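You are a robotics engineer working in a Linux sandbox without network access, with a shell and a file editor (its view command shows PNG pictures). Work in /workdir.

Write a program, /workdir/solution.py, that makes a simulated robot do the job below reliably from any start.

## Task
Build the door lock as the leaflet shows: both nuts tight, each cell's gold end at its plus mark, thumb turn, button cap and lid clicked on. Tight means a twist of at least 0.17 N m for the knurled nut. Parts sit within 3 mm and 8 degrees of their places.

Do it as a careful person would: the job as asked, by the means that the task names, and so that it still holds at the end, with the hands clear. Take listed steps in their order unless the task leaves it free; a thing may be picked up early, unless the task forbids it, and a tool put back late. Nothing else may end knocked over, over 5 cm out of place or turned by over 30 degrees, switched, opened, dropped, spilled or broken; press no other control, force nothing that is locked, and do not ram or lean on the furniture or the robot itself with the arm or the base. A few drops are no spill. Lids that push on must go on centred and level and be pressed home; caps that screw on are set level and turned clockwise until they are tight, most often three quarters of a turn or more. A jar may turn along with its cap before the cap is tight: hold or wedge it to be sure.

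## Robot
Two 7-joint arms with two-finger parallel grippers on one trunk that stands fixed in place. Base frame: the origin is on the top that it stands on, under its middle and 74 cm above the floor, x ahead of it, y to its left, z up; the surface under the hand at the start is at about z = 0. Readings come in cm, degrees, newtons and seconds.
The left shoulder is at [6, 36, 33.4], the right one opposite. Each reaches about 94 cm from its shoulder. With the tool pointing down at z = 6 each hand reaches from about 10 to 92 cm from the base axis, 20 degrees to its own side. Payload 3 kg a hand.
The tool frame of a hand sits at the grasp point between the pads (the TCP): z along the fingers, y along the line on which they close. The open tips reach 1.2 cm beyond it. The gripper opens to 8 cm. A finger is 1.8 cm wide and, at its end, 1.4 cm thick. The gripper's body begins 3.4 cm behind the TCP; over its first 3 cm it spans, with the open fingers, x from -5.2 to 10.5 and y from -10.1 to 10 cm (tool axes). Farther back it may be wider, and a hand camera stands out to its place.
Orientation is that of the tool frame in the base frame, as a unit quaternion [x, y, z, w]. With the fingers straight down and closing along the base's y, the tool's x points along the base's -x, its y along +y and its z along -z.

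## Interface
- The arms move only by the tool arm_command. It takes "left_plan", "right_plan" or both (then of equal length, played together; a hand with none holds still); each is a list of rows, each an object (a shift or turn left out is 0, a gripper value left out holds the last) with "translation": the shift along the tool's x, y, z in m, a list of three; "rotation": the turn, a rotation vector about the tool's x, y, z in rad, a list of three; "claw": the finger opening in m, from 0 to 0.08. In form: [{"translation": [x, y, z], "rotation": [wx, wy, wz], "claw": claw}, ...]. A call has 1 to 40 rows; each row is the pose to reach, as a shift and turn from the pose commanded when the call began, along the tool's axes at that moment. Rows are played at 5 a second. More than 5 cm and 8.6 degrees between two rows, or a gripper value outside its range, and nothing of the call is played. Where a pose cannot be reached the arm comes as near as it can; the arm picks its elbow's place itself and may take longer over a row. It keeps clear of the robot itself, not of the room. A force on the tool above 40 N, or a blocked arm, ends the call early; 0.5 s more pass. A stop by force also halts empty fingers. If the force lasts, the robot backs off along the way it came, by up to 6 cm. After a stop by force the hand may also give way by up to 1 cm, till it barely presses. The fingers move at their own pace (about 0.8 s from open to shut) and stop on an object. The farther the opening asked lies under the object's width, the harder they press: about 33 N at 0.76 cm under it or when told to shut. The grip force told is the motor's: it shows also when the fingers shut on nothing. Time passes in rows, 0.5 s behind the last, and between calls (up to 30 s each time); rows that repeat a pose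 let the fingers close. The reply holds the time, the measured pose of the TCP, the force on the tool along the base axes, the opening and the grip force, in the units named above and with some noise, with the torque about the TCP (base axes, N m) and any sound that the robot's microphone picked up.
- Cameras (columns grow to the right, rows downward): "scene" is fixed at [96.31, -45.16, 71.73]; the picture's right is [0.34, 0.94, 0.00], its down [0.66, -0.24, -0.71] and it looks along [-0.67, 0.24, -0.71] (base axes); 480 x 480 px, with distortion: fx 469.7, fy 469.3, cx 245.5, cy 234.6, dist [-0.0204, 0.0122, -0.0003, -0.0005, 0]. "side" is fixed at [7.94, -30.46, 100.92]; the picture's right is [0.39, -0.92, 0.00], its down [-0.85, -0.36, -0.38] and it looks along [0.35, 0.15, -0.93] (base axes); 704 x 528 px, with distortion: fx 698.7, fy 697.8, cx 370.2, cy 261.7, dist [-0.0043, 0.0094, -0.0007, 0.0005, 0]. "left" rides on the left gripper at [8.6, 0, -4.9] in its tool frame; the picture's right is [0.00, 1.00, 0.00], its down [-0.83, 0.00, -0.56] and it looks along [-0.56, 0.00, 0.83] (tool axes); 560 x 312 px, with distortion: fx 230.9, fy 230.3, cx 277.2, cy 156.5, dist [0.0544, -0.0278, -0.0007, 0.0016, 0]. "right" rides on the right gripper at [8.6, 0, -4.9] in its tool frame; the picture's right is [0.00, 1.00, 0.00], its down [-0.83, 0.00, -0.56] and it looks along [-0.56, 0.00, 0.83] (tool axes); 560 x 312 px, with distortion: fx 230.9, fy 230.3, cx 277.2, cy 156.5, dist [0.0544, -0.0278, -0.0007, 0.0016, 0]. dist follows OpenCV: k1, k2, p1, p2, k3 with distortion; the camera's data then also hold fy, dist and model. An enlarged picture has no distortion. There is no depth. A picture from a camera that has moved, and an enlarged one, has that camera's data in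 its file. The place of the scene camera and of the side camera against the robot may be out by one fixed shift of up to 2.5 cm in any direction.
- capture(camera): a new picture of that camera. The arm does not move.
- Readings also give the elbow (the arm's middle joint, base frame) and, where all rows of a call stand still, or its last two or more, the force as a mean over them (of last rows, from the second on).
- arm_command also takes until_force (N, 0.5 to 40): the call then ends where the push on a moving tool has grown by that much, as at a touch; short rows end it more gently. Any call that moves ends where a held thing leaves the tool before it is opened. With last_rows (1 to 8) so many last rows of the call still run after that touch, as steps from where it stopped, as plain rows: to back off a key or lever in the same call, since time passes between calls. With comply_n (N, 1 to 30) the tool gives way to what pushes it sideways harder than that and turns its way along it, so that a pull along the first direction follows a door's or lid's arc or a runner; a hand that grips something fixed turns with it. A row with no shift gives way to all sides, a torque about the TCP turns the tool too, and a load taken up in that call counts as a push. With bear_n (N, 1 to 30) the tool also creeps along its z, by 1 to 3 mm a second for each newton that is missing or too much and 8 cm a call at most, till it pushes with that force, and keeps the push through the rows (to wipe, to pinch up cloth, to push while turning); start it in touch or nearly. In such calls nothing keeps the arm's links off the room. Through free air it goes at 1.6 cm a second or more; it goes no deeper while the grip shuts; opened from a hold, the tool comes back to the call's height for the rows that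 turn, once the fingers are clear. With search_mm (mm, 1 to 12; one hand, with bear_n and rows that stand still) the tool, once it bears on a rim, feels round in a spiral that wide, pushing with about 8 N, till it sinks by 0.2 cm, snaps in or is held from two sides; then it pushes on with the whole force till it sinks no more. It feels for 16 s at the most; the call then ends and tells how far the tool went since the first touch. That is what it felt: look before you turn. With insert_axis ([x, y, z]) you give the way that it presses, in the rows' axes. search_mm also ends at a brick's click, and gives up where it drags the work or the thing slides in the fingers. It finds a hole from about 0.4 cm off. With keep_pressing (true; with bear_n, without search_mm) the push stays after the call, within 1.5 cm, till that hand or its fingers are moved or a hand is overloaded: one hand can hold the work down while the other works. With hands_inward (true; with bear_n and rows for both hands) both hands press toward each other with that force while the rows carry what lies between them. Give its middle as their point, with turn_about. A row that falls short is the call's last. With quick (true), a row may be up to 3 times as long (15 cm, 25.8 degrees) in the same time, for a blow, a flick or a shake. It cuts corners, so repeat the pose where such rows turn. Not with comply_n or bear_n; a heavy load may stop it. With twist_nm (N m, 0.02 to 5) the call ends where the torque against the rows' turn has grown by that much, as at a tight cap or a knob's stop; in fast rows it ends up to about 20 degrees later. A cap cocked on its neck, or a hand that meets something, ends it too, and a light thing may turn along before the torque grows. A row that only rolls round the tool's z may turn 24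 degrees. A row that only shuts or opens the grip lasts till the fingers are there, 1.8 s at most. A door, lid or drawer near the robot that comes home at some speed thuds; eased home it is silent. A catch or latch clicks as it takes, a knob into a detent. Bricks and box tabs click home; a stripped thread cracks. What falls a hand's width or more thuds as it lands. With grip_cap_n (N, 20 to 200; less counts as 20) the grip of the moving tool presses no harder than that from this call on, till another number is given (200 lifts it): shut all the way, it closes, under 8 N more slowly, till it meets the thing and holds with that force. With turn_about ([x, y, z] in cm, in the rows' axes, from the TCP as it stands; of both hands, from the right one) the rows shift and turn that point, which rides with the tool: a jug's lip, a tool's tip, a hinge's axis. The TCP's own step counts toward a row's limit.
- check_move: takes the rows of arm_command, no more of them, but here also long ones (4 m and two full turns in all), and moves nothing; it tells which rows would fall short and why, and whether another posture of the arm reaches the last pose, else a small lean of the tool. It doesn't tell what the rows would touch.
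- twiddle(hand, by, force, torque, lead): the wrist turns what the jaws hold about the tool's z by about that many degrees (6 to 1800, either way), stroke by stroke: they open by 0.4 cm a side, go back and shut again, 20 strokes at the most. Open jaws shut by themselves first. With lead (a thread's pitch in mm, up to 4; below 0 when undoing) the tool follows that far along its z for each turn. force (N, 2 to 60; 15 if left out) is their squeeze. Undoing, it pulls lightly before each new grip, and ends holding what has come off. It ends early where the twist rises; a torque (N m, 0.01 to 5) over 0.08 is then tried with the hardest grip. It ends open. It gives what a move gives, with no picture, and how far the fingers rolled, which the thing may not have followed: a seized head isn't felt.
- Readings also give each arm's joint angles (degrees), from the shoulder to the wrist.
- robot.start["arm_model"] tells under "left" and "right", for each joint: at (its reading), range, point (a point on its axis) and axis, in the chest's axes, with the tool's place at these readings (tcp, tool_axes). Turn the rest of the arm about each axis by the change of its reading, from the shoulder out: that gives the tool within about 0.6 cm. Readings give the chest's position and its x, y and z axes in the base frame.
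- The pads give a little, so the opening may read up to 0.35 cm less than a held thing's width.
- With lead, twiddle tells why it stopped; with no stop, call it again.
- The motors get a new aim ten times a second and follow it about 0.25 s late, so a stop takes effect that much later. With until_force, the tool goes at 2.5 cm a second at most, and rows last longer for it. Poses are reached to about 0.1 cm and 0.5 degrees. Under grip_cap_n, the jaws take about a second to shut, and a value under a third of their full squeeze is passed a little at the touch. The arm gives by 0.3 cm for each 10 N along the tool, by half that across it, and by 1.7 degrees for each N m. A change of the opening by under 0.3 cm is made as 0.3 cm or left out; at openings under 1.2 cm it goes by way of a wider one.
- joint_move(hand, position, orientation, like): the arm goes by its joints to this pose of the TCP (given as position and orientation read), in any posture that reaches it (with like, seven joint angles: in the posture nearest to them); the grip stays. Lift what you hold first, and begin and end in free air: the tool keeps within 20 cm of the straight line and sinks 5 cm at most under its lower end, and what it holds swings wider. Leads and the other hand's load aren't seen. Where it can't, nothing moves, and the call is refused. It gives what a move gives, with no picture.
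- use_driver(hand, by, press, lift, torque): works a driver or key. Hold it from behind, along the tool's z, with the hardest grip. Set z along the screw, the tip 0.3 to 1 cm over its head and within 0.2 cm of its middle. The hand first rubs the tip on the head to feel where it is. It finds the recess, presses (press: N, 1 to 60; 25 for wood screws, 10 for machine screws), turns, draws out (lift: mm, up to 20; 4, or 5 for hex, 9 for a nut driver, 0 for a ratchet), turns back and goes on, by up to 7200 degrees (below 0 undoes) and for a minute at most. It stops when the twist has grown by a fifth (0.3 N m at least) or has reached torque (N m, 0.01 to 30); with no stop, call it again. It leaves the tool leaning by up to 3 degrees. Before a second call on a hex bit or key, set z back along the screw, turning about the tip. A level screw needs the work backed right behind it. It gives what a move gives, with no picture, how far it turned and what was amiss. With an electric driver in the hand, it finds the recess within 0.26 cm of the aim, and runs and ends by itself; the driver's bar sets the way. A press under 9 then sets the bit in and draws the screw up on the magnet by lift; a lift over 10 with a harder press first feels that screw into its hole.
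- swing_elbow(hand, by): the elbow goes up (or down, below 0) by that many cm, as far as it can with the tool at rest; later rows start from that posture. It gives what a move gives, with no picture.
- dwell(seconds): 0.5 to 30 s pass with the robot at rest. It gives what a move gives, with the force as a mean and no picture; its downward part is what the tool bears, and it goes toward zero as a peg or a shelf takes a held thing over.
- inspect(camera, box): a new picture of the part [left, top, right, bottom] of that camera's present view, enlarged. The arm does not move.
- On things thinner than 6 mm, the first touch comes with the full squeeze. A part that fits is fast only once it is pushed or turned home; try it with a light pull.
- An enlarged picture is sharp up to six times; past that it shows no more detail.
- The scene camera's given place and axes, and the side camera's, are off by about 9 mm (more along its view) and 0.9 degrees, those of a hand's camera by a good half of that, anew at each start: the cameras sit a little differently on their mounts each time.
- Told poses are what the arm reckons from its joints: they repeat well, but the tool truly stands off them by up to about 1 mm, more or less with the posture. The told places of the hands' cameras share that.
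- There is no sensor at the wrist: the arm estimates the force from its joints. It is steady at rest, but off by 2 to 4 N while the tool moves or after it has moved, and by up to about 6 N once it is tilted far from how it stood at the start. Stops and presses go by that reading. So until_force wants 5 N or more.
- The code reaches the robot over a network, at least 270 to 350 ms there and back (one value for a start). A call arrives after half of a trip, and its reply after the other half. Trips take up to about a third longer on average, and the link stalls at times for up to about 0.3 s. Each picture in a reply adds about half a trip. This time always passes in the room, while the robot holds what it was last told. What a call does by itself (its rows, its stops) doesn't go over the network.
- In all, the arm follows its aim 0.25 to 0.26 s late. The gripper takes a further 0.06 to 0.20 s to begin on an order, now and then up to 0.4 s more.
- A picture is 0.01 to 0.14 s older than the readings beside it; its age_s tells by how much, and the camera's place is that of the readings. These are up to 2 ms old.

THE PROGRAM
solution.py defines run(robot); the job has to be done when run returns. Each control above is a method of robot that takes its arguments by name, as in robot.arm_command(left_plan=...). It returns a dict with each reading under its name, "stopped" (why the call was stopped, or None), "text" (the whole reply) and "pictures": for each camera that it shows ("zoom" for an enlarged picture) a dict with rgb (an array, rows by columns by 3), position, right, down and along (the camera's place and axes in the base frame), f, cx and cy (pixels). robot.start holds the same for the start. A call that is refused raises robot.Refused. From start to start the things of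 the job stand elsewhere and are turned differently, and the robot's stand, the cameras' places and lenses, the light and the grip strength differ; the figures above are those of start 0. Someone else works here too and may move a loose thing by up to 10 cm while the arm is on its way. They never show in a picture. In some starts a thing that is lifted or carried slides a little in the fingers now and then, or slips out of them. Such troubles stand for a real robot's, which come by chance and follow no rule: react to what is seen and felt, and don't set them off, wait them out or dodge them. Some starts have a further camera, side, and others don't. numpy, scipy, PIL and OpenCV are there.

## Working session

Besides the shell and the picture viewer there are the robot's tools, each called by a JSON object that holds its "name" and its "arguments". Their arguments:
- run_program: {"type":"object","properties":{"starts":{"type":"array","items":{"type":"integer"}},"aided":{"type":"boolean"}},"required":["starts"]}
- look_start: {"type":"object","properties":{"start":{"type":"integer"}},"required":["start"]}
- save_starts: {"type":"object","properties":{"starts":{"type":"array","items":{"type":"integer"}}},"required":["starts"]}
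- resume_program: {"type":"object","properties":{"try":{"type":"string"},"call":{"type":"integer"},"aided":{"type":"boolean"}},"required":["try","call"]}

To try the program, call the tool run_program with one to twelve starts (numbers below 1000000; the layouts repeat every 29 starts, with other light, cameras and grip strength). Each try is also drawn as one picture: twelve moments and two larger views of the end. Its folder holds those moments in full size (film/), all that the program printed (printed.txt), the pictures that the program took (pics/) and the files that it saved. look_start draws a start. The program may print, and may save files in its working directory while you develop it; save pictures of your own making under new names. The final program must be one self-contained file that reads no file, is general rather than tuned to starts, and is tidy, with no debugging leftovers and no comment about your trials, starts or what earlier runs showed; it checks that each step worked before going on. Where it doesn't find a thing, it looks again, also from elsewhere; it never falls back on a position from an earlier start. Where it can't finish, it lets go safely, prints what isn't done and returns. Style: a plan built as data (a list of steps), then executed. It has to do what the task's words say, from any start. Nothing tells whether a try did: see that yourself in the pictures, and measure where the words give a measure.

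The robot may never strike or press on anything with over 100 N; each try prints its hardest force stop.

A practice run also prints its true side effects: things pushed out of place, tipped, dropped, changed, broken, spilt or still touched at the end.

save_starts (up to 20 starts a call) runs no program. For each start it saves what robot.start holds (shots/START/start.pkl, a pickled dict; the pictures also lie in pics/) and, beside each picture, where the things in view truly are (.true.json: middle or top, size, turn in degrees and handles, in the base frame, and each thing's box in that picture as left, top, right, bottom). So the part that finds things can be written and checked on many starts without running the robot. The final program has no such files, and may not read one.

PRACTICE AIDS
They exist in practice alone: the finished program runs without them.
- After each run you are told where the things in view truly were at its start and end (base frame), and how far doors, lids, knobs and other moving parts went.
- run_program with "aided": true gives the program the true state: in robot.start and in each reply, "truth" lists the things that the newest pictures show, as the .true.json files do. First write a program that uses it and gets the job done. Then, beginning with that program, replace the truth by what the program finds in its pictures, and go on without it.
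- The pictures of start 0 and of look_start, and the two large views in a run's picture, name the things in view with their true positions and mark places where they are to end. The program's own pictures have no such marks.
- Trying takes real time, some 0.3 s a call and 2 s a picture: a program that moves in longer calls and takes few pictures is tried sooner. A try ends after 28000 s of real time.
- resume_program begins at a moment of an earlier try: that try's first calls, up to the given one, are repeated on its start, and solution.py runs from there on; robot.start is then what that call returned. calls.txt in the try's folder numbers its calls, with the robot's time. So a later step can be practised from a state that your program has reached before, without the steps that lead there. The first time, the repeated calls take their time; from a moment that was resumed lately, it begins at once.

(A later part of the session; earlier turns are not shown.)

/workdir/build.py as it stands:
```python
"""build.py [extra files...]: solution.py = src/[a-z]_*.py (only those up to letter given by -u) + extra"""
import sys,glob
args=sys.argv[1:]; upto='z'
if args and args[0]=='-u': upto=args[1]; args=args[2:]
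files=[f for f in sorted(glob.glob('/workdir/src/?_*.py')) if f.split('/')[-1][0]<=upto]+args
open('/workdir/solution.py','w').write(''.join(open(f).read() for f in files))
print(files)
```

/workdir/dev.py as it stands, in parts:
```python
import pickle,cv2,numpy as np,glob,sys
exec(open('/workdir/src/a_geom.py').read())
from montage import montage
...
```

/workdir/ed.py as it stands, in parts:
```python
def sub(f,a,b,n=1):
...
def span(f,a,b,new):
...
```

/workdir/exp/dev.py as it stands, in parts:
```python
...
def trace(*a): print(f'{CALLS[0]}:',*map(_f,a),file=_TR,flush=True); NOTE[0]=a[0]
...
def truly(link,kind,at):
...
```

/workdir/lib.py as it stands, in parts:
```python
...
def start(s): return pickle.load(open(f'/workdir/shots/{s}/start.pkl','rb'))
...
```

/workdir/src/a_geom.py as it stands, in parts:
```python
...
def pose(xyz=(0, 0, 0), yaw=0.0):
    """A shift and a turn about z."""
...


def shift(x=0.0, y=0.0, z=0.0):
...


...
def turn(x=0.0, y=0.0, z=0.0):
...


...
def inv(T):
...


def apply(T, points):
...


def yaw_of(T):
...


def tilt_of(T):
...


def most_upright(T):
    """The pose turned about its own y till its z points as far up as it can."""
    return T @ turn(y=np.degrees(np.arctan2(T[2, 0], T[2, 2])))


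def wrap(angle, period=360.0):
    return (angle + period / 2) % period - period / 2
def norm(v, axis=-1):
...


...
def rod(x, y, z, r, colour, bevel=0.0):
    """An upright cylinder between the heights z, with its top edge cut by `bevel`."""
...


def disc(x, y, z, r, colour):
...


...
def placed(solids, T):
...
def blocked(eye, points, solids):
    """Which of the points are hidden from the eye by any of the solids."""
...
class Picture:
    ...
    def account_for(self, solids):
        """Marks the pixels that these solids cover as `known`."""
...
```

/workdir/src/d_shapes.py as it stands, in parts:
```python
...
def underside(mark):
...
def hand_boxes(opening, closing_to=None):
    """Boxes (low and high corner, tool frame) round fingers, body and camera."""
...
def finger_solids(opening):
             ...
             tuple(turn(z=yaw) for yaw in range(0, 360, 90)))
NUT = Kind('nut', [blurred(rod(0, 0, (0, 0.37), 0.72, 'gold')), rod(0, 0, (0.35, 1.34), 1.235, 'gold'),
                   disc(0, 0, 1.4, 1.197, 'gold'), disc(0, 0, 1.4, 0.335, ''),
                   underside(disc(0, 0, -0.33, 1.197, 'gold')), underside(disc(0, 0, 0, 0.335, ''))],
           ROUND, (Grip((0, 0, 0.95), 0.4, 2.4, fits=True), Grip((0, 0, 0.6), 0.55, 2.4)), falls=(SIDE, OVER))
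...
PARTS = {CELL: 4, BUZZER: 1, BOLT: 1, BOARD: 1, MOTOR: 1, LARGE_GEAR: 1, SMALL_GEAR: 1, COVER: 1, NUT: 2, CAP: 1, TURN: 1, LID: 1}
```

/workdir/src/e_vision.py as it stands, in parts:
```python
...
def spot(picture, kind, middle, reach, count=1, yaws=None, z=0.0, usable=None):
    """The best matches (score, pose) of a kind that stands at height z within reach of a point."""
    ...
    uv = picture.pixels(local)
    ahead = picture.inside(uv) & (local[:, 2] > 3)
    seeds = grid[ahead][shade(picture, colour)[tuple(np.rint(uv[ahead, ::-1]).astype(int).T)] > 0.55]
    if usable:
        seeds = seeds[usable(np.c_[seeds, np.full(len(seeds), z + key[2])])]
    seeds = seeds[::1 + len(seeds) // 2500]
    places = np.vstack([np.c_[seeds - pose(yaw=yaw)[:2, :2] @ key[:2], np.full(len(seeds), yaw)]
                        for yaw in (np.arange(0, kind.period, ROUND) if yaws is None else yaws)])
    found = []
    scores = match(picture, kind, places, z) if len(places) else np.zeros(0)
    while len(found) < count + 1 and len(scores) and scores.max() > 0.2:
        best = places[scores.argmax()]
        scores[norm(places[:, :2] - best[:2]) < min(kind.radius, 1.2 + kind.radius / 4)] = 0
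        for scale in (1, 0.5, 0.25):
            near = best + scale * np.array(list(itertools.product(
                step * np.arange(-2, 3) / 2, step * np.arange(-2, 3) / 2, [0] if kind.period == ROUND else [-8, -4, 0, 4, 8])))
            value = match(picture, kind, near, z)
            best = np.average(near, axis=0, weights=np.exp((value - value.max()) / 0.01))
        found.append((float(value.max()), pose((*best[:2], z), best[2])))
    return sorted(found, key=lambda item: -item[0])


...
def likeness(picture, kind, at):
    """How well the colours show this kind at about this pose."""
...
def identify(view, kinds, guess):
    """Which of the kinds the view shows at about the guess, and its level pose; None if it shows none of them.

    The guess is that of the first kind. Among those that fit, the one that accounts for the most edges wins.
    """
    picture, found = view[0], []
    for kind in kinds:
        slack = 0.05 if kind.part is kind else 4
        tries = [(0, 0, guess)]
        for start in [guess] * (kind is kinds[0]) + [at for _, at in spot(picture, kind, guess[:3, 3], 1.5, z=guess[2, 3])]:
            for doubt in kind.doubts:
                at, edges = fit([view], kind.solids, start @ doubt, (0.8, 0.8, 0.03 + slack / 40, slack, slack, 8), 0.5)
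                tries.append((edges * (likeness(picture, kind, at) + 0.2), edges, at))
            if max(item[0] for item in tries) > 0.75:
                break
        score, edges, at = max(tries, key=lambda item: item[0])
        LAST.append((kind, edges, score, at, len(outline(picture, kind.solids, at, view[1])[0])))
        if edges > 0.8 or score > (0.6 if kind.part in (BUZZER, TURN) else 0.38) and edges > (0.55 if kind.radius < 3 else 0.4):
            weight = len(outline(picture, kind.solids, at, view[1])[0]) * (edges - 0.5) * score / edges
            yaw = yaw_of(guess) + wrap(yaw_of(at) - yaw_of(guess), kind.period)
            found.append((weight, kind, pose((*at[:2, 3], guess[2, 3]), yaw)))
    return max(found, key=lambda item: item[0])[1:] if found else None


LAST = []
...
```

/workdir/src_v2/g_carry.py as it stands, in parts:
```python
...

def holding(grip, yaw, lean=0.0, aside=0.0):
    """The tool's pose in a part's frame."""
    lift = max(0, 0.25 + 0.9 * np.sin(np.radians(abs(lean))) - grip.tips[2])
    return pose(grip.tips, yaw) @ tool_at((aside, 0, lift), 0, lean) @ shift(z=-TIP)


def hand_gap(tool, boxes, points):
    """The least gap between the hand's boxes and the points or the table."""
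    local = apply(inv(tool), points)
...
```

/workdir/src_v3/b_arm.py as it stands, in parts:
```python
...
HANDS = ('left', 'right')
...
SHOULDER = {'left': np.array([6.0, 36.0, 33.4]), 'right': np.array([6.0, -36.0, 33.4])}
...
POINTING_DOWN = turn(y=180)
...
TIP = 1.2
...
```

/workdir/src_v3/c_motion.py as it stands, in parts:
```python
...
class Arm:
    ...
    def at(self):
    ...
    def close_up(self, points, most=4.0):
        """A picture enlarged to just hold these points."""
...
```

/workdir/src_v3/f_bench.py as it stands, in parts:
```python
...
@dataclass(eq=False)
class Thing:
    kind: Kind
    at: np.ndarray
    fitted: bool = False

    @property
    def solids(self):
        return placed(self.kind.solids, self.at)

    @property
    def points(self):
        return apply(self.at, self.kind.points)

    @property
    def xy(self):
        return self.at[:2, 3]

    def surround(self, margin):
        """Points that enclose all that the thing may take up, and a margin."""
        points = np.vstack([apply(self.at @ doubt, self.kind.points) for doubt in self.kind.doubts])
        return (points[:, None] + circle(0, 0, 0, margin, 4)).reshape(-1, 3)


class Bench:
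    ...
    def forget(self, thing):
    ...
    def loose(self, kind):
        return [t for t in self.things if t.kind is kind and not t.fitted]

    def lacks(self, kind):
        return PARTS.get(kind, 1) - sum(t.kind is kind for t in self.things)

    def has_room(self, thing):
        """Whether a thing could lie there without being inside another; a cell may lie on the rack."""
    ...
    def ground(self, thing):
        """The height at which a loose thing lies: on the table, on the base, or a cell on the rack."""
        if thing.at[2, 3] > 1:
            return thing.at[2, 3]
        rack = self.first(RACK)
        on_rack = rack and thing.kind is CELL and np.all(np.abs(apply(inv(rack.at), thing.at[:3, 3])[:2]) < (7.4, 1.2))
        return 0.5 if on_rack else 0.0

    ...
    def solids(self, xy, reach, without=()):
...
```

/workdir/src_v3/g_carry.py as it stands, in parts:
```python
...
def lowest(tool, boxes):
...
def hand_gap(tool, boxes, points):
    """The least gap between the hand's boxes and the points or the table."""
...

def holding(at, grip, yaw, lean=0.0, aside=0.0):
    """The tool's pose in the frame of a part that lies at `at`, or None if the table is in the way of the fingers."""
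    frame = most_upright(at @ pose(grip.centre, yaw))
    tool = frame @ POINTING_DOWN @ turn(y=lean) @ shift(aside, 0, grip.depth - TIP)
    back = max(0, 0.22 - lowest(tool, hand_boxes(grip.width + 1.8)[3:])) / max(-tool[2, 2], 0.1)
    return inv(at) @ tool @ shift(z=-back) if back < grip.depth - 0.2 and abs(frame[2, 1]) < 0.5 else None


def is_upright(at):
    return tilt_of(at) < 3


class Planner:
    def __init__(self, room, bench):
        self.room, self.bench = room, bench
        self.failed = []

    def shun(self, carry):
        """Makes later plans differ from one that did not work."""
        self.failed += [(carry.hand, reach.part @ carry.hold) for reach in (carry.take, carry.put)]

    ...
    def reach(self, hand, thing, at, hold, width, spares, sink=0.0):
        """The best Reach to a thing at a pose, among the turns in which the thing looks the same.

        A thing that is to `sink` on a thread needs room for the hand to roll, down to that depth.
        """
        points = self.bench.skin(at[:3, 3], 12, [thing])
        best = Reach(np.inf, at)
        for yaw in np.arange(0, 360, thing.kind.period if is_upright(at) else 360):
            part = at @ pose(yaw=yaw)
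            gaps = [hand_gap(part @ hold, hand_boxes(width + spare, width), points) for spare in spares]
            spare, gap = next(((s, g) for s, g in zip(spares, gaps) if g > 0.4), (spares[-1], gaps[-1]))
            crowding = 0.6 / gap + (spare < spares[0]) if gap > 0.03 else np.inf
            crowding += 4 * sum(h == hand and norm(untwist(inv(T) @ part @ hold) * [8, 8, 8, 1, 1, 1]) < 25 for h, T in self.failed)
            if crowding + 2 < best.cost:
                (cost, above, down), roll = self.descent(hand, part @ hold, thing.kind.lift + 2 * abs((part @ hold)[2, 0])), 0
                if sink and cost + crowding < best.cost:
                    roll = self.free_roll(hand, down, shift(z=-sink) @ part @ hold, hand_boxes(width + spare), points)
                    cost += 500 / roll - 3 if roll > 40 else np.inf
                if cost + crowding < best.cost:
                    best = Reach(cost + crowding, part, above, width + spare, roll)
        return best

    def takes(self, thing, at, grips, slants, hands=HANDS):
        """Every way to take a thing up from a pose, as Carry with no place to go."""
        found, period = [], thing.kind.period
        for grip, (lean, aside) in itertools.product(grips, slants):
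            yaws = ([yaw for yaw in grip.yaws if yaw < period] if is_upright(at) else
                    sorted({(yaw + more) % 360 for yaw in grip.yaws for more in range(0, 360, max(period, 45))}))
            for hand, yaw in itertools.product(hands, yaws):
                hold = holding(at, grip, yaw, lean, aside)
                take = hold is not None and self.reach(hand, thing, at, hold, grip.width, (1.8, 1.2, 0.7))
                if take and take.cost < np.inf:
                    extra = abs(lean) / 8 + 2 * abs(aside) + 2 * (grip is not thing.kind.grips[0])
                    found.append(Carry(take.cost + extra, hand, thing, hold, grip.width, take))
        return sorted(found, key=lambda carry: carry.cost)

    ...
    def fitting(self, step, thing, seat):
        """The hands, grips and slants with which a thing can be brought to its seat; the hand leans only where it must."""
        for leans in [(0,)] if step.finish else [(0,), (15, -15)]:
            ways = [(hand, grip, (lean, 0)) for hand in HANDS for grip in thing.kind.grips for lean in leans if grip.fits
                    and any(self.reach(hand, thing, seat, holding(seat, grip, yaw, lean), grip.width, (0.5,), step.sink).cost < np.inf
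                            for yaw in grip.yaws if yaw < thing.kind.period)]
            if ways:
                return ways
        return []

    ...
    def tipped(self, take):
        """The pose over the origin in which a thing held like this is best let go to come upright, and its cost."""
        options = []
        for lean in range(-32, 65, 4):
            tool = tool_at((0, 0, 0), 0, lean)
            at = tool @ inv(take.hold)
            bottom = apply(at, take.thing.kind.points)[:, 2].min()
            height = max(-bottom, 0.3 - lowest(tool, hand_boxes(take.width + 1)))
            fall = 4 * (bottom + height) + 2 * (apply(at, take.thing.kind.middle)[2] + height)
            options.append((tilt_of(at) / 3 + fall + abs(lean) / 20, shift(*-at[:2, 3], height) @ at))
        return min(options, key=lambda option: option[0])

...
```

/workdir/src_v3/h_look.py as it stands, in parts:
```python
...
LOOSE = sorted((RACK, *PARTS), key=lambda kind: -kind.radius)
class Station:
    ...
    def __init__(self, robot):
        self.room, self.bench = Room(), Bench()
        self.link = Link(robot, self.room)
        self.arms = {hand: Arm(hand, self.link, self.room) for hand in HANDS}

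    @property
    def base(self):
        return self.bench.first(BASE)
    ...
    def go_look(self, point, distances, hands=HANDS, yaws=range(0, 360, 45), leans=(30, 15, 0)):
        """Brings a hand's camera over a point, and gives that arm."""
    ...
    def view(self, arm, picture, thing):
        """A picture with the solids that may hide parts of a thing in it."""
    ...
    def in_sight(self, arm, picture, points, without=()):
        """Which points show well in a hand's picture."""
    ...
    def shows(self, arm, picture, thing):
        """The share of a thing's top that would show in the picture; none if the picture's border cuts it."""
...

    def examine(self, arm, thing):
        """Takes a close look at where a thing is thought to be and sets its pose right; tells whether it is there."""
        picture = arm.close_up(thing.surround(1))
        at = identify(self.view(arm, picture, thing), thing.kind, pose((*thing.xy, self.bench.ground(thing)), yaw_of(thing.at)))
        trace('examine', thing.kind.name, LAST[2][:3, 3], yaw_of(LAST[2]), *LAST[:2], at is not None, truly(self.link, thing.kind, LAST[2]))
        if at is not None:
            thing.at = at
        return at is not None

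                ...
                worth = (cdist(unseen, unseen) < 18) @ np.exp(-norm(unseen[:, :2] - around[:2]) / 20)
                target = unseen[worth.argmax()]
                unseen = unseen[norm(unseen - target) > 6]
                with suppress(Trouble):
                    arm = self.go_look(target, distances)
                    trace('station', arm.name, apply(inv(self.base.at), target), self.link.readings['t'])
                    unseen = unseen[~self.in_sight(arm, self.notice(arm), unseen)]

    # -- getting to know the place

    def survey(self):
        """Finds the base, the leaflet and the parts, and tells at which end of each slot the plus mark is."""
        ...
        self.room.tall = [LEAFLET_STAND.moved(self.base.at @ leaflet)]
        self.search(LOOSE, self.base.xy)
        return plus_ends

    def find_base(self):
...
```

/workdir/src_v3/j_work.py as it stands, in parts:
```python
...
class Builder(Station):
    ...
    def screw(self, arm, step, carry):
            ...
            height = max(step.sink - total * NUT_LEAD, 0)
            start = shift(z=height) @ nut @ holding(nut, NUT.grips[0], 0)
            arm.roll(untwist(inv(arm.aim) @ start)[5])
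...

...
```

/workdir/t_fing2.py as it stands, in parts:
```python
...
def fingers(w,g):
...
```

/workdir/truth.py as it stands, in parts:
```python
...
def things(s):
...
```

```bash
cd /workdir && python - <<'E'
from ed import *
sub('src/d_shapes.py',"rod(0, 0, (0.35, 1.34), 1.235, 'gold'),\n                   disc(0, 0, 1.4, 1.197, 'gold'), disc(0, 0, 1.4, 0.335, ''),","rod(0, 0, (0.35, 1.34), 1.215, 'gold'),\n                   disc(0, 0, 1.4, 1.19, 'gold'), disc(0, 0, 1.4, 0.317, ''),")
sub('src/d_shapes.py',"underside(disc(0, 0, -0.33, 1.197, 'gold')), underside(disc(0, 0, 0, 0.335, ''))],","underside(disc(0, 0, -0.33, 1.19, 'gold')), underside(disc(0, 0, 0, 0.317, ''))],")
sub('src/e_vision.py',"""    The guess is that of the first kind. Among those that fit, the one that accounts for the most edges wins.""","""    The one that accounts for the most edges wins; the first kind, whose pose the guess is, has a start.""")
sub('src/e_vision.py',"* (edges - 0.5) * score / edges","* (edges - 0.5 + 0.07 * (kind is kinds[0])) * score / edges")
sub('src/a_geom.py','''def most_upright(T):
    """The pose turned about its own y till its z points as far up as it can."""
    return T @ turn(y=np.degrees(np.arctan2(T[2, 0], T[2, 2])))


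''','')
# bench
sub('src/f_bench.py','''class Thing:
    kind: Kind
    at: np.ndarray
    fitted: bool = False
''','''class Thing:
    """A thing at its level pose. One that has `strayed` from where it first lay may lie in any way."""
    kind: Kind
    at: np.ndarray
    fitted: bool = False
    strayed: bool = False

    @property
    def fallen(self):
        return self.kind is not self.kind.part
''')
sub('src/f_bench.py',"if t.kind is kind and not t.fitted]","if t.kind.part is kind and not t.fitted]")
sub('src/f_bench.py',"sum(t.kind is kind for t in self.things)","sum(t.kind.part is kind for t in self.things)")
sub('src/f_bench.py','''        """The height at which a loose thing lies: on the table, on the base, or a cell on the rack."""
        if thing.at[2, 3] > 1:
            return thing.at[2, 3]
''','''        """The height at which a loose thing lies: on the table, or a cell on the rack."""
''')
# carry
span('src/g_carry.py','def holding(','def is_upright','''def holding(grip, yaw, lean=0.0, aside=0.0):
    """The tool's pose in the frame of a thing on the table, or None if the table is in the way of the fingers."""
    tool = pose(grip.centre, yaw) @ POINTING_DOWN @ turn(y=lean) @ shift(aside, 0, grip.depth - TIP)
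    back = max(0, 0.22 - lowest(tool, hand_boxes(grip.width + 1.8)[3:])) / -tool[2, 2]
    return tool @ shift(z=-back) if back < grip.depth - 0.2 else None


''')
span('src/g_carry.py','def is_upright','class Planner','')
sub('src/g_carry.py',"thing.kind.period if is_upright(at) else 360","thing.kind.period if tilt_of(at) < 3 else 360")
span('src/g_carry.py',"        found, period = [], thing.kind.period","                    extra = abs",'''        found = []
        for grip, (lean, aside), hand in itertools.product(grips, slants, hands):
            for hold in self.holds(thing.kind, grip, lean, aside):
                take = self.reach(hand, thing, at, hold, grip.width, (1.8, 1.2, 0.7))
                if take.cost < np.inf:
''')
sub('src/g_carry.py','''    def takes(self''','''    def holds(self, kind, grip, lean, aside=0.0):
        """The tool's poses in a kind's frame for this grip and slant, where the open hand keeps clear of the kind itself."""
        holds = (holding(grip, yaw, lean, aside) for yaw in grip.yaws if yaw < kind.period)
        return [hold for hold in holds if hold is not None and hand_gap(hold, hand_boxes(grip.width + 0.7), kind.skin) > 0]

    def takes(self''')
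sub('src/g_carry.py',"""any(self.reach(hand, thing, seat, holding(seat, grip, yaw, lean), grip.width, (0.5,), step.sink).cost < np.inf
                            for yaw in grip.yaws if yaw < thing.kind.period)]""","""any(self.reach(hand, thing, seat, hold, grip.width, (0.5,), step.sink).cost < np.inf
                            for hold in self.holds(thing.kind, grip, lean))]""")
sub('src/g_carry.py',"options.append((tilt_of(at) / 3","options.append((tilt_of(at @ take.thing.kind.rest) / 3")
sub('src/j_work.py',"holding(nut, NUT.grips[0], 0)","holding(NUT.grips[0], 0)")
E
cat t_plan.py t_plan2.py
```

```text
from lib import *
P=pickle.load(open('plates.pkl','rb'))
def world(s):
    B=pose(P[s][:3,3],round(yaw_of(P[s])/45)*45)
    room=Room(); d=start(s)
    for h in HANDS: room.posture[h]=np.array(d[h+'_joint angles'])*SENSE[h]
    room.furnish(B,LEAFLET_STAND.moved(B@shift(1.5,26)))
    bench=Bench(); bench.things=[Thing(BASE,B,True)]+[Thing(k,T) for k,T in true_things(s)]
    return B,room,bench
if __name__=='__main__':
  for s in map(int,sys.argv[1:]):
    t=time.time(); B,room,bench=world(s); pl=Planner(room,bench)
    print(s,B[:2,3].round(),yaw_of(B).round(),[tool_pose(h,q)[:3,3].round().tolist() for h,q in room.parked.items()],round(time.time()-t,1),end=': ')
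    for st in leaflet_steps((1,-1,1,-1)):
        L=bench.loose(st.kind)
        if not L: print(st.kind.name,'?',end=', '); continue
        cs=[c for c in (pl.direct(t,B@st.seat@shift(z=st.stop)) for t in L) if c]
        if cs:
            c=min(cs,key=lambda c:c.cost); print(f'{st.kind.name[:5]} {c.hand[0]} {c.take.cost:.0f}+{c.put.cost:.0f}',end=', '); th=c.thing
        else:
            th=L[0]; t1=time.time(); c=pl.relay(th,B@st.seat@shift(z=st.stop))
            print(st.kind.name.upper(),apply(inv(B),th.at[:3,3])[:2].round(),c and f'{c.hand[0]} {c.cost:.0f} w{c.width} lean{np.degrees(np.arccos(-c.hold[2,2])):.0f} {time.time()-t1:.0f}s',end=', ')
        th.at=B@st.seat; th.fitted=True
    print(round(time.time()-t,1))
from t_plan import *
for s in map(int,sys.argv[1:]):
    t=time.time(); B,room,bench=world(s); pl=Planner(room,bench)
    print(s,B[:2,3].round(),yaw_of(B).round(),end=': ')
    for st in leaflet_steps((1,-1,1,-1)):
        L=bench.loose(st.kind); seat=B@st.seat@shift(z=st.stop)
        if not L: print(st.kind.name,'?',end=', '); continue
        ways=pl.fitting(st,L[0],seat)
        if not ways: print(f'[NO SEAT {st.kind.name}]',end=' ')
        cs=[c for c in (pl.direct(st,t,t.at,seat,ways) for t in L) if c]
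        if cs:
            c=min(cs,key=lambda c:c.cost); print(f'{c.hand[0]}{c.cost:.0f}'+(f'~{c.put.roll}' if st.sink else '')+('L' if ways[0][2][0] else ''),end=' '); th=c.thing
        else:
            th=L[0]; t1=time.time(); c=pl.relay(st,th,seat,ways)
            print(f'<{c.hand[0]}{c.cost:.0f}'+(f'/{np.degrees(np.arccos(-c.hold[2,2])):.0f}' if c.hold[2,2]>-.999 else '')+'>'+('L' if ways[0][2][0] else '') if c else f'[{st.kind.name.upper()} {th.xy.round()} {yaw_of(th.at):.0f}]',end=' ')
        th.at=B@st.seat; th.fitted=True
    print(round(time.time()-t),flush=True)
```

```bash
cd /workdir && python - <<'E'
from ed import *
span('src/h_look.py','    def examine(','    # -- getting to know','''    def examine(self, arm, thing, margin=1.0):
        """Takes a close look at where a thing is thought to be and sets its pose right; tells whether it is there."""
        picture = arm.close_up(thing.surround(margin + thing.strayed / 2))
        kinds = sorted(thing.kind.part.lies if thing.strayed else [thing.kind], key=lambda kind: kind is not thing.kind)
        LAST[:] = []
        found = identify(self.view(arm, picture, thing), kinds, pose((*thing.xy, self.bench.ground(thing)), yaw_of(thing.at)))
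        trace('examine', thing.kind.name, thing.at[:3, 3], yaw_of(thing.at), found and round(tilt_of(found[0].rest)), [f'{tilt_of(k.rest):.0f}:{e:.2f}/{s:.2f}' for k, e, s, *_ in LAST], truly(self.link, thing.kind.part, found[1] @ found[0].rest if found else thing.at))
        if found:
            thing.kind, thing.at = found
        return bool(found)

    def notice(self, arm):
        """Forgets the things that have left their places in the hand's view, and adds those that are lacking."""
        picture = arm.picture()
        for thing in [t for t in self.bench.things if t.kind.part in PARTS and not t.fitted]:
            unlike = likeness(picture, thing.kind, thing.at) < 0.4 or abs(thing.at[2, 3] - self.bench.ground(thing)) > 0.3
            if unlike and self.shows(arm, picture, thing) > 0.9 and not self.examine(arm, thing):
                self.bench.forget(thing)
        eye = picture.at[:3, 3]
        picture.account_for([*self.bench.solids(eye, 99), *self.room.tall, *placed(finger_solids(arm.width), picture.tool)])
        for part in filter(self.bench.lacks, LOOSE):
            hits = [(score + 0.1 * (kind is part), Thing(kind, at)) for kind in (part.lies if self.surveyed else [part])
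                    for score, at in spot(picture, kind, eye, 1.3 * eye[2], self.bench.lacks(part) + 2,
                                          usable=lambda points: self.in_sight(arm, picture, points)) if score > 0.36]
            tried = []
            for score, thing in sorted(hits, key=lambda hit: -hit[0]):
                if (self.bench.lacks(part) and all(norm(thing.xy - xy) > 1.2 for xy in tried) and self.bench.has_room(thing)
                        and self.shows(arm, picture, thing) > 0.75):
                    tried.append(thing.xy)
                    trace('  hit', part.name, tilt_of(thing.kind.rest), score)
                    thing.strayed = self.surveyed
                    if self.examine(arm, thing) and self.bench.has_room(thing):
                        self.bench.things.append(thing)
                        picture.account_for(thing.solids)
        return picture

    def search(self, kinds, around):
        """Looks over the table, near a point first and then again from other heights, till none of these kinds is lacking."""
        grid = apply(self.base.at, list(itertools.product(range(-66, 67, 3), range(-33, 43, 3), [0.7])))
        grid = grid[~blocked(np.array([*self.base.xy, 999]), grid, self.base.solids + self.room.tall)]
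        grid = grid[cdist(grid, list(SHOULDER.values())).min(1) < 95]
        for distances in ((30, 35), (23, 40)):
            unseen = grid
            while len(unseen) > len(grid) / 60 and any(map(self.bench.lacks, kinds)):
                worth = (cdist(unseen, unseen) < 18) @ np.exp(-norm(unseen[:, :2] - around[:2]) / 20)
                target = unseen[worth.argmax()]
                unseen = unseen[norm(unseen - target) > 6]
                with suppress(Trouble):
                    arm = self.go_look(target, distances)
                    trace('station', arm.name, apply(inv(self.base.at), target), self.link.readings['t'])
                    unseen = unseen[~self.in_sight(arm, self.notice(arm), unseen)]

''')
sub('src/h_look.py',"""for hand in HANDS}

    @property""","""for hand in HANDS}
        self.surveyed = False

    @property""")
sub('src/h_look.py',"""        self.search(LOOSE, self.base.xy)
""","""        self.search(LOOSE, self.base.xy)
        self.surveyed = True
""")
E
grep -n "fresh" src/e_vision.py
```

```text
112:    fresh = 1 - 0.6 * picture.known * (z < 1 and kind is not CELL)
113:    shares = [seen(shade(picture, colour) * fresh, p, p[:, 2]) for colour, p in inner.items()]
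```

```bash
cd /workdir && grep -h -E "pressed|NOT HOME" runs/020_start{4,6}/trace.txt | cut -c1-130; grep -h -E "==|seated" runs/020_start{4,6}/trace.txt | grep -A1 direct | grep -v '^--' | awk '/==/{n=$3" "$4} /seated/{$1="";$2="";print n,$0}' | cut -c1-130; grep -h -E "stroke|screwed" runs/020_start4/trace.txt | tail -24 | cut -c1-150
```

```text
238: pressed [-0.02 -0.08 0.16] [0.70 2.50 1.50] 0 TRUE [0.13 0.09 -0.12] 0 tilt 11
270: pressed [0.01 0.03 0.12] [-0.80 -0.20 0.10] 0 TRUE [-0.16 -0.04 -0.10] 0 tilt 12
319: pressed [0.00 0.06 0.11] [-0.40 1.10 2.70] 0 TRUE [-0.14 0.01 -0.11] 0 tilt 11
366: pressed [0.05 -0.01 0.12] [-0.60 -0.20 2.20] 0 TRUE [-0.16 0.07 -0.10] 0 tilt 23
884: pressed [0.01 0.01 0.24] [-2.70 2.70 2.90] 0 TRUE [0.14 -0.06 -0.14] 0 tilt 0
906: pressed [-0.03 0.04 0.08] [-1.00 0.70 2.40] 0 TRUE [0.08 0.02 -0.04] -0 tilt 0
937: pressed [-0.03 -0.01 0.18] [-0.30 2.00 1.80] 0 TRUE [0.07 0.04 -0.09] 0 tilt 0
148: pressed [0.07 -0.05 0.53] [-0.40 1.00 0.00] 0 TRUE [-0.14 0.12 -0.47] -180 tilt 146
150: pressed [-0.24 0.08 0.07] [-0.60 -0.10 2.30] 0 TRUE [0.06 0.12 -0.07] -180 tilt 146
172: pressed [0.01 -0.10 0.08] [0.30 1.30 4.60] 0 TRUE [-0.02 0.18 -0.05] 0 tilt 12
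197: pressed [-0.03 -0.09 0.11] [-0.90 0.60 2.90] 0 TRUE [-0.02 0.08 -0.10] 0 tilt 12
225: pressed [0.03 -0.03 0.06] [-1.00 0.30 1.00] 0 TRUE [-0.10 0.12 -0.03] 0 tilt 9
743: pressed [-0.06 0.04 0.16] [0.30 -1.20 3.50] 0 TRUE [0.02 0.08 -0.11] -5 tilt 0
765: pressed [0.00 -0.01 -0.00] [-2.10 0.40 2.10] 0 TRUE [-0.04 0.05 0.01] 0 tilt 0
794: pressed [-0.01 -0.02 0.13] [-0.90 -1.70 2.30] 0 TRUE [-0.03 0.03 -0.07] 0 tilt 0
cell direct   [-0.01 -0.11 0.05 -0.79 -0.47 -0.33] 0.79 0.98 0.51 TRUE [0.01 0.13 0.00] 0 tilt 11
cell direct   [-0.02 -0.09 -0.09 0.14 0.08 -2.29] 0.70 0.98 0.51 TRUE [-0.21 -0.04 0.00] 0 tilt 12
cell direct   [0.01 0.11 -0.12 -0.54 0.10 1.02] 0.60 0.96 0.50 TRUE [-0.14 -0.01 0.00] 0 tilt 11
cell direct   [-0.03 -0.07 -0.13 -0.71 0.14 -1.76] 0.69 0.97 0.51 TRUE [-0.16 0.02 0.00] 0 tilt 23
buzzer direct   [0.01 0.02 -0.04 0.04 0.87 -0.10] 0.88 0.87 0.87 TRUE [-0.10 -0.02 -0.05] 2 tilt 0
bolt direct   [0.01 0.05 0.08 0.14 -0.99 -0.35] 0.69 0.57 0.28 TRUE [-0.07 0.04 -0.05] 0 tilt 0
board direct   [0.10 0.07 0.08 0.18 -0.06 0.08] 0.98 0.95 0.47 TRUE [-0.07 0.08 0.00] 0 tilt 0
motor direct   [-0.25 0.08 0.44 1.50 2.08 -1.68] 0.77 1.00 0.67 TRUE [-0.06 0.04 -0.15] 0 tilt 14
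large gear   [0.01 0.04 -0.03 -0.07 -0.42 0.19] 0.67 0.86 0.87 TRUE [-0.04 0.01 0.00] -5 tilt 0
small gear   [0.02 0.04 0.01 0.26 -0.20 0.35] 0.91 0.72 0.75 TRUE [-0.09 -0.04 0.00] -3 tilt 0
cover direct   [-0.03 0.07 -0.08 0.09 0.11 0.33] 0.90 0.67 0.46 TRUE [-0.07 0.04 -0.05] 0 tilt 0
nut direct   [0.10 -0.01 -0.20 0.14 0.16 0.14] 0.96 1.00 1.00 TRUE [-0.06 0.02 0.00] -4 tilt 0
nut direct   [0.07 -0.04 -0.22 0.34 0.67 -0.91] 0.93 1.00 1.00 TRUE [-0.01 0.04 0.00] -5 tilt 0
button cap   [-0.03 -0.02 0.08 0.10 -0.03 0.54] 0.96 1.00 1.00 TRUE [0.01 -0.04 0.00] 0 tilt 0
thumb turn   [0.08 0.09 -0.12 -0.20 -0.52 -0.60] 1.00 0.54 0.57 TRUE [-0.04 0.01 0.00] 0 tilt 0
lid direct   [-0.04 0.03 -0.03 1.08 1.38 0.48] 0.75 0.72 0.72 TRUE [-0.08 0.02 0.00] 0 tilt 0
cell direct   [-0.03 -0.05 -0.02 1.04 0.15 2.93] 0.76 0.98 0.51 TRUE [-0.00 0.13 0.00] -180 tilt 146
cell direct   [-0.05 0.09 -0.15 -0.40 0.11 -1.66] 0.75 1.00 0.53 TRUE [-0.03 0.16 0.00] 0 tilt 12
cell direct   [-0.00 0.02 0.06 0.89 0.44 0.85] 0.83 1.00 0.51 TRUE [-0.05 0.09 0.00] 0 tilt 12
cell direct   [-0.20 0.02 -0.12 0.74 -0.06 2.23] 0.55 0.98 0.49 TRUE [-0.08 0.12 0.00] 0 tilt 9
buzzer direct   [-0.02 -0.02 -0.07 -0.06 0.83 -0.06] 0.88 0.99 0.99 TRUE [-0.01 0.09 -0.05] 5 tilt 0
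bolt direct   [0.37 0.01 -0.46 -0.57 -1.83 -0.31] 0.95 0.98 0.56 TRUE [-0.07 0.05 -0.05] 0 tilt 0
board direct   [-0.06 -0.02 0.06 -0.53 0.45 0.13] 0.86 0.81 0.43 TRUE [0.02 0.08 0.00] 0 tilt 0
motor direct   [-0.08 -0.06 -0.08 -0.48 1.90 0.09] 0.80 1.00 0.64 TRUE [0.03 0.05 -0.05] 0 tilt 0
large gear   [0.01 0.05 -0.03 0.22 -0.28 0.77] 0.55 0.77 0.78 TRUE [-0.05 0.12 0.00] 2 tilt 0
small gear   [0.00 0.03 0.04 0.09 -0.15 0.21] 0.90 0.98 0.98 TRUE [-0.10 -0.03 0.00] 7 tilt 0
cover direct   [0.13 -0.05 -0.12 -0.34 0.07 -0.16] 0.93 0.87 0.56 TRUE [0.02 0.04 -0.05] 0 tilt 0
nut direct   [0.05 -0.02 -0.11 0.50 0.78 -0.18] 0.90 1.00 1.00 TRUE [-0.07 0.03 0.00] 5 tilt 0
nut direct   [0.09 -0.09 -0.25 -0.42 0.37 -0.78] 0.94 0.90 0.92 TRUE [-0.02 0.05 0.00] 4 tilt 0
button cap   [0.02 -0.01 0.04 0.08 -0.60 0.28] 0.96 1.00 1.00 TRUE [-0.00 0.06 0.00] -5 tilt 0
thumb turn   [0.07 0.04 -0.22 -0.51 1.22 -0.29] 0.99 0.55 0.60 TRUE [-0.05 0.02 0.00] 0 tilt 0
lid direct   [0.06 -0.05 0.03 -3.16 1.65 0.68] 0.55 0.76 0.74 TRUE [-0.09 0.02 0.00] 0 tilt 0
740: stroke 90.30 False [-0.03 -0.01 1.71] [-0.10 2.00 1.50] [0.02 0.04 0.04] 1.94 TRUE [0.08 0.02 -0.03] -7 tilt 0
745: stroke 90.30 False [-0.04 0.01 1.65] [0.00 2.30 -0.20] [-0.01 0.05 0.09] 1.94 TRUE [0.08 0.02 -0.03] -7 tilt 0
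750: stroke 82.75 True [-0.01 -0.03 1.67] [-0.40 1.60 0.80] [0.01 -0.01 -0.16] 1.97 TRUE [0.08 0.02 -0.03] 0 tilt 0
755: stroke 53.02 True [-0.01 -0.05 1.74] [-1.70 2.40 2.30] [-0.15 -0.01 0.12] 1.97 TRUE [0.08 0.02 -0.03] -4 tilt 0
760: stroke 4.20 True [-0.01 -0.02 1.74] [-1.60 0.60 0.40] [0.32 -0.09 0.08] 1.94 TRUE [0.08 0.02 -0.03] -4 tilt 0
761: screwed 2216.98 2 1300.10
781: stroke 150.26 False [0.07 -0.04 1.61] [-0.30 -0.40 1.20] [-0.23 -0.04 0.05] 2.05 TRUE [0.07 0.04 0.05] -7 tilt 0
786: stroke 150.38 False [0.07 -0.02 2.28] [-1.00 -1.30 0.30] [-0.13 -0.10 0.13] 1.94 TRUE [0.07 0.04 -0.45] -7 tilt 0
791: stroke 150.38 False [0.12 -0.02 2.25] [-2.10 -1.20 1.50] [-0.05 -0.23 0.16] 2.05 TRUE [0.07 0.04 -0.45] -7 tilt 0
796: stroke 150.49 False [0.09 -0.02 2.19] [-2.00 -2.60 0.60] [0.16 -0.10 0.09] 2.05 TRUE [0.07 0.04 -0.35] -6 tilt 0
801: stroke 150.38 False [0.07 -0.00 2.15] [-1.10 -1.70 2.10] [-0.07 -0.04 0.11] 1.94 TRUE [0.07 0.04 -0.35] -7 tilt 0
806: stroke 150.50 False [0.08 -0.02 2.12] [1.00 -1.50 0.20] [-0.03 0.08 0.08] 2.05 TRUE [0.07 0.04 -0.25] -7 tilt 0
811: stroke 150.27 False [0.11 -0.01 2.05] [0.40 -1.50 0.90] [-0.07 0.01 0.15] 2.05 TRUE [0.07 0.04 -0.25] -6 tilt 0
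816: stroke 150.38 False [0.11 -0.04 1.99] [0.00 -2.80 1.20] [0.04 -0.07 0.12] 1.94 TRUE [0.07 0.04 -0.25] -6 tilt 0
821: stroke 150.61 False [0.09 -0.01 1.97] [1.80 0.20 0.80] [-0.08 0.18 0.20] 2.05 TRUE [0.07 0.04 -0.15] -7 tilt 0
826: stroke 150.27 False [0.10 -0.04 1.93] [-0.70 -2.10 0.50] [0.01 -0.02 0.12] 2.05 TRUE [0.07 0.04 -0.15] -6 tilt 0
831: stroke 150.38 False [0.09 -0.03 1.93] [0.20 -2.40 0.80] [0.02 -0.15 0.17] 1.94 TRUE [0.07 0.04 -0.05] -7 tilt 0
836: stroke 150.61 False [0.10 -0.03 1.89] [0.30 -3.20 2.40] [0.01 -0.08 0.08] 2.08 TRUE [0.07 0.04 -0.05] -6 tilt 0
841: stroke 150.50 False [0.09 -0.03 1.83] [0.80 -1.00 0.90] [0.00 0.03 0.12] 2.05 TRUE [0.07 0.04 -0.05] -6 tilt 0
846: stroke 150.61 False [0.10 -0.02 1.84] [0.80 -0.50 1.00] [-0.19 -0.01 0.13] 1.94 TRUE [0.07 0.04 0.05] -6 tilt 0
851: stroke 79.51 True [0.12 0.13 1.83] [-1.90 1.80 1.40] [0.05 0.11 0.00] 1.94 TRUE [0.07 0.04 0.05] -3 tilt 0
856: stroke 49.67 True [0.04 0.02 1.75] [-2.00 0.50 0.50] [0.09 0.07 0.18] 1.97 TRUE [0.07 0.04 0.05] -6 tilt 0
861: stroke 3.47 True [0.02 -0.00 1.73] [-1.70 1.90 0.70] [-0.16 -0.16 0.24] 1.97 TRUE [0.07 0.04 0.05] -5 tilt 0
862: screwed 2238.40 2 1515.80
```

```bash
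cd /workdir && cat > exp/torque.py <<'E'

def run(robot):
    def show(tag,r):
        n=[(t['centre'],t['yaw']) for t in r.get('truth',[]) if t['name']=='knurled nut']
        print(tag,r[H+'_ft_torque'],r[H+'_grip_force'],r[H+'_gripper_width'],round(r[H+'_joint angles'][6],1),r.get('heard'),str(r.get('stopped'))[:30],n)
    H=min(HANDS,key=lambda h:robot.start[h+'_position'][2])
    A=lambda rows,**k: robot.arm_command(**{H+'_plan':rows},**k)
    R=lambda a:{'rotation':[0,0,float(np.radians(a))]}
    A([R(-20),R(-40),R(-60)]); show('open',A([R(0)]*5))
    A([{'claw':0}]); show('shut',A([R(0)]*5)); show('pic',robot.capture(camera=H))
    for k in range(14):
        r=A([R(2.5 if k<6 else 6)]*6); r['truth']=robot.capture(camera=H)['truth']; show(k,r)
    A([{'claw':.03}]); show('open',A([R(0)]*5))
E
python build.py -u b exp/torque.py; sed -n '858,864p' runs/020_start4/calls.txt | cut -c1-150
```

```text
['/workdir/src/a_geom.py', '/workdir/src/b_arm.py', 'exp/torque.py']
858 1510.7 s arm_command
859 1511.7 s arm_command
860 1513.3 s arm_command
861 1514.5 s arm_command
862 1515.8 s arm_command
863 1518.0 s arm_command
864 1518.3 s inspect
```

{"name": "resume_program", "arguments": {"try": "020_start4", "call": 862, "aided": true}}

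```text
start 4: the program crashed; ended at 1523 s after 5 calls; force stops 0; side effects: dl nut2 is still touched; picture: runs/022_start4/film.png
truly, at the start (base frame, cm): dead bolt middle [19.5, -25.3, 0.7], turned 77.0 degrees; round buzzer middle [32.1, -28.9, 0.7], turned 165.0 degrees; worm motor middle [12.2, 4.1, 0.9], turned -170.0 degrees; large gear middle [21.3, 6.4, 0.8], turned -167.0 degrees; small gear middle [19.5, -0.7, 0.8], turned 171.0 degrees; circuit board middle [14.2, -5.3, 0.8], turned -35.0 degrees; lock cover middle [57.8, -45.5, 2.3], turned -67.0 degrees; teal cell middle [15.1, 13.9, 0.7], turned 26.0 degrees; teal cell middle [30.8, -1.8, 0.7], turned 101.0 degrees; teal cell middle [33.1, 11.5, 0.7], turned -91.0 degrees; teal cell middle [42.0, 3.6, 0.7], turned 23.0 degrees; knurled nut middle [41.7, -30.1, 0.7], turned -23.0 degrees; knurled nut middle [43.8, -25.4, 0.7], turned -99.0 degrees; thumb turn middle [56.2, -25.6, 1.1], turned 17.0 degrees; red button cap middle [55.1, -11.4, 0.6], turned -105.0 degrees; battery lid middle [45.2, -8.4, 1.6], turned 73.0 degrees
truly, at the end (base frame, cm): dead bolt middle [35.7, -24.2, 2.3], turned -45.0 degrees; round buzzer middle [39.2, -18.2, 2.3], turned -62.0 degrees; worm motor middle [35.1, -15.7, 2.6], turned -45.0 degrees; large gear middle [35.0, -18.7, 3.0], turned 80.0 degrees; small gear middle [37.6, -20.2, 3.0], turned 18.0 degrees; circuit board middle [30.0, -19.7, 3.0], turned -45.0 degrees; lock cover middle [34.4, -19.5, 3.8], turned -45.0 degrees; teal cell middle [26.4, -11.3, 2.3], turned 135.0 degrees; teal cell middle [27.6, -12.6, 2.3], turned -45.0 degrees; teal cell middle [28.9, -13.9, 2.3], turned 135.0 degrees; teal cell middle [24.9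, -10.2, 2.3], turned -45.0 degrees; knurled nut middle [31.2, -15.6, 5.7], turned -161.0 degrees; knurled nut middle [40.7, -20.2, 5.7], turned 66.0 degrees; thumb turn middle [56.2, -25.6, 1.1], turned 17.0 degrees; red button cap middle [55.1, -11.4, 0.6], turned -105.0 degrees; battery lid middle [45.2, -8.4, 1.6], turned 73.0 degrees
open [-0.04, -0.1, 0.16] 0.1 3.24 70.4 None None [([31.2, -15.6, 5.7], -161.0), ([40.7, -20.2, 5.7], 65.0)]
shut [0.16, 0.07, 0.04] 36.8 2.05 70.3 None None [([31.2, -15.6, 5.7], -161.0), ([40.7, -20.2, 5.7], 66.0)]
Traceback (most recent call last):
  File "solution.py", line 377, in run
    A([{'claw':0}]); show('shut',A([R(0)]*5)); show('pic',robot.capture(camera=H))
                                               ~~~~^^^^^^^^^^^^^^^^^^^^^^^^^^^^^^^
  File "solution.py", line 372, in show
    print(tag,r[H+'_ft_torque'],r[H+'_grip_force'],r[H+'_gripper_width'],round(r[H+'_joint angles'][6],1),r.get('heard'),str(r.get('stopped'))[:30],n)
              ~^^^^^^^^^^^^^^^^
KeyError: 'left_ft_torque'
```

```bash
cd /workdir && sed -i "s/; show('pic',robot.capture(camera=H))//" exp/torque.py && python build.py -u b exp/torque.py
```

```text
['/workdir/src/a_geom.py', '/workdir/src/b_arm.py', 'exp/torque.py']
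```

{"name": "resume_program", "arguments": {"try": "020_start4", "call": 862, "aided": true}}

```text
start 4: the program ran to its end; ended at 1561 s after 34 calls; force stops 0; side effects: none; picture: runs/023_start4/film.png
truly, at the start (base frame, cm): dead bolt middle [19.5, -25.3, 0.7], turned 77.0 degrees; round buzzer middle [32.1, -28.9, 0.7], turned 165.0 degrees; worm motor middle [12.2, 4.1, 0.9], turned -170.0 degrees; large gear middle [21.3, 6.4, 0.8], turned -167.0 degrees; small gear middle [19.5, -0.7, 0.8], turned 171.0 degrees; circuit board middle [14.2, -5.3, 0.8], turned -35.0 degrees; lock cover middle [57.8, -45.5, 2.3], turned -67.0 degrees; teal cell middle [15.1, 13.9, 0.7], turned 26.0 degrees; teal cell middle [30.8, -1.8, 0.7], turned 101.0 degrees; teal cell middle [33.1, 11.5, 0.7], turned -91.0 degrees; teal cell middle [42.0, 3.6, 0.7], turned 23.0 degrees; knurled nut middle [41.7, -30.1, 0.7], turned -23.0 degrees; knurled nut middle [43.8, -25.4, 0.7], turned -99.0 degrees; thumb turn middle [56.2, -25.6, 1.1], turned 17.0 degrees; red button cap middle [55.1, -11.4, 0.6], turned -105.0 degrees; battery lid middle [45.2, -8.4, 1.6], turned 73.0 degrees
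truly, at the end (base frame, cm): dead bolt middle [35.7, -24.2, 2.3], turned -45.0 degrees; lock cover middle [34.4, -19.5, 3.8], turned -45.0 degrees; teal cell middle [26.4, -11.3, 2.3], turned 135.0 degrees; teal cell middle [27.6, -12.6, 2.3], turned -45.0 degrees; teal cell middle [28.9, -13.9, 2.3], turned 135.0 degrees; teal cell middle [24.9, -10.2, 2.3], turned -45.0 degrees; knurled nut middle [40.7, -20.2, 5.7], turned 65.0 degrees; thumb turn middle [56.2, -25.6, 1.1], turned 17.0 degrees; red button cap middle [55.1, -11.4, 0.6], turned -105.0 degrees; battery lid middle [45.2, -8.4, 1.6], turned 73.0 degrees; cell rest middle [32.9, 1.8, 0.5], turned -45.0 degrees; leaflet middle [56.5, 8.4, 13.3], turned -45.0 degrees
open [-0.04, -0.1, 0.16] 0.1 3.24 70.4 None None [([40.7, -20.2, 5.7], 65.0)]
shut [0.16, 0.07, 0.04] 36.8 2.05 70.3 None None [([40.7, -20.2, 5.7], 66.0)]
0 [0.1, -0.09, 0.02] 37.4 2.05 67.9 None None [([40.7, -20.2, 5.7], 66.0)]
1 [0.18, -0.1, -0.08] 37.0 2.0 65.9 None None [([40.7, -20.2, 5.7], 66.0)]
2 [0.21, -0.02, -0.1] 36.7 1.97 63.6 None None [([40.7, -20.2, 5.7], 66.0)]
3 [0.18, -0.01, -0.07] 36.8 1.97 61.7 None None [([40.7, -20.2, 5.7], 66.0)]
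4 [0.08, -0.19, 0.18] 36.8 1.94 59.7 None None [([40.7, -20.2, 5.7], 67.0)]
5 [-0.04, 0.04, 0.17] 37.1 1.94 57.7 None None [([40.7, -20.2, 5.7], 66.0)]
6 [0.2, -0.24, 0.24] 36.6 2.0 52.2 None None [([40.7, -20.2, 5.7], 66.0)]
7 [0.11, -0.26, 0.19] 36.6 2.05 47.1 None None [([40.7, -20.2, 5.7], 65.0)]
8 [0.19, -0.14, 0.29] 37.2 2.08 41.8 None None [([40.7, -20.2, 5.7], 65.0)]
9 [0.29, -0.01, 0.04] 37.2 2.08 36.3 None None [([40.7, -20.2, 5.7], 65.0)]
10 [-0.1, -0.14, 0.11] 37.6 2.05 30.9 None None [([40.7, -20.2, 5.7], 65.0)]
11 [0.24, 0.01, -0.11] 37.3 2.0 25.5 None None [([40.7, -20.2, 5.7], 65.0)]
12 [0.14, 0.0, -0.14] 37.0 1.94 20.2 None None [([40.7, -20.2, 5.7], 65.0)]
13 [0.03, -0.01, 0.36] 36.5 1.97 15.6 None None [([40.7, -20.2, 5.7], 65.0)]
open [-0.08, -0.13, 0.09] 0.0 2.97 15.1 None None [([40.7, -20.2, 5.7], 65.0)]
```

```bash
cd /workdir && cat > exp/torque.py <<'E'

def run(robot):
    H=min(HANDS,key=lambda h:robot.start[h+'_position'][2])
    A=lambda rows,**k: robot.arm_command(**{H+'_plan':rows},**k)
    R=lambda a:{'rotation':[0,0,float(np.radians(a))]}
    Q=lambda r:Rotation.from_quat(r[H+'_orientation'])
    home=Q(robot.start)*Rotation.from_rotvec([0,0,-60],degrees=True)
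    def back(r):
        a=(Q(r).inv()*home).as_rotvec(degrees=True)[2]; return A([R(a*k/4) for k in range(1,5)])
    r=robot.start
    for shut in (0,1):
      for step in (8,3):
        out=[]
        for nm in ((.15,.2,.25,.3,.35) if not shut else (.3,.4,.5,.6,.7,.85,1.0)):
            A([{'claw':.032}]); r0=back(r)
            if shut: A([{'claw':0}])
            r=A([R(a) for a in np.arange(step,61,step)],twist_nm=nm)
            out.append((nm,bool(r['stopped']),round((Q(r0).inv()*Q(r)).as_rotvec(degrees=True)[2]),r.get('heard')))
        print(shut,step,out,[t['yaw'] for t in robot.capture(camera=H)['truth'] if t['name']=='knurled nut'])
    A([{'claw':.03}])
E
python build.py -u b exp/torque.py
```

```text
['/workdir/src/a_geom.py', '/workdir/src/b_arm.py', 'exp/torque.py']
```

{"name": "resume_program", "arguments": {"try": "020_start4", "call": 862, "aided": true}}

```text
start 4: the program ran to its end; ended at 1686 s after 91 calls; force stops 0; side effects: none; picture: runs/024_start4/film.png
truly, at the start (base frame, cm): dead bolt middle [19.5, -25.3, 0.7], turned 77.0 degrees; round buzzer middle [32.1, -28.9, 0.7], turned 165.0 degrees; worm motor middle [12.2, 4.1, 0.9], turned -170.0 degrees; large gear middle [21.3, 6.4, 0.8], turned -167.0 degrees; small gear middle [19.5, -0.7, 0.8], turned 171.0 degrees; circuit board middle [14.2, -5.3, 0.8], turned -35.0 degrees; lock cover middle [57.8, -45.5, 2.3], turned -67.0 degrees; teal cell middle [15.1, 13.9, 0.7], turned 26.0 degrees; teal cell middle [30.8, -1.8, 0.7], turned 101.0 degrees; teal cell middle [33.1, 11.5, 0.7], turned -91.0 degrees; teal cell middle [42.0, 3.6, 0.7], turned 23.0 degrees; knurled nut middle [41.7, -30.1, 0.7], turned -23.0 degrees; knurled nut middle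 [43.8, -25.4, 0.7], turned -99.0 degrees; thumb turn middle [56.2, -25.6, 1.1], turned 17.0 degrees; red button cap middle [55.1, -11.4, 0.6], turned -105.0 degrees; battery lid middle [45.2, -8.4, 1.6], turned 73.0 degrees
truly, at the end (base frame, cm): dead bolt middle [35.7, -24.2, 2.3], turned -45.0 degrees; lock cover middle [34.4, -19.5, 3.8], turned -45.0 degrees; teal cell middle [26.4, -11.3, 2.3], turned 135.0 degrees; teal cell middle [27.6, -12.6, 2.3], turned -45.0 degrees; teal cell middle [28.9, -13.9, 2.3], turned 135.0 degrees; teal cell middle [24.9, -10.2, 2.3], turned -45.0 degrees; knurled nut middle [40.7, -20.2, 5.7], turned 60.0 degrees; thumb turn middle [56.2, -25.6, 1.1], turned 17.0 degrees; red button cap middle [55.1, -11.4, 0.6], turned -105.0 degrees; battery lid middle [45.2, -8.4, 1.6], turned 73.0 degrees; cell rest middle [32.9, 1.8, 0.5], turned -45.0 degrees; leaflet middle [56.5, 8.4, 13.3], turned -45.0 degrees
0 8 [(0.15, False, 56, None), (0.2, False, 57, None), (0.25, False, 57, None), (0.3, False, 57, None), (0.35, False, 57, None)] [65.0]
0 3 [(0.15, False, 60, None), (0.2, False, 60, None), (0.25, False, 60, None), (0.3, False, 60, None), (0.35, False, 61, None)] [65.0]
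1 8 [(0.3, True, 15, None), (0.4, True, 18, None), (0.5, True, 16, None), (0.6, False, 56, None), (0.7, False, 56, None), (0.85, False, 57, None), (1.0, False, 57, None)] [64.0]
1 3 [(0.3, True, 17, None), (0.4, True, 17, None), (0.5, True, 19, None), (0.6, False, 60, None), (0.7, False, 60, None), (0.85, False, 61, None), (1.0, False, 60, None)] [60.0]
```

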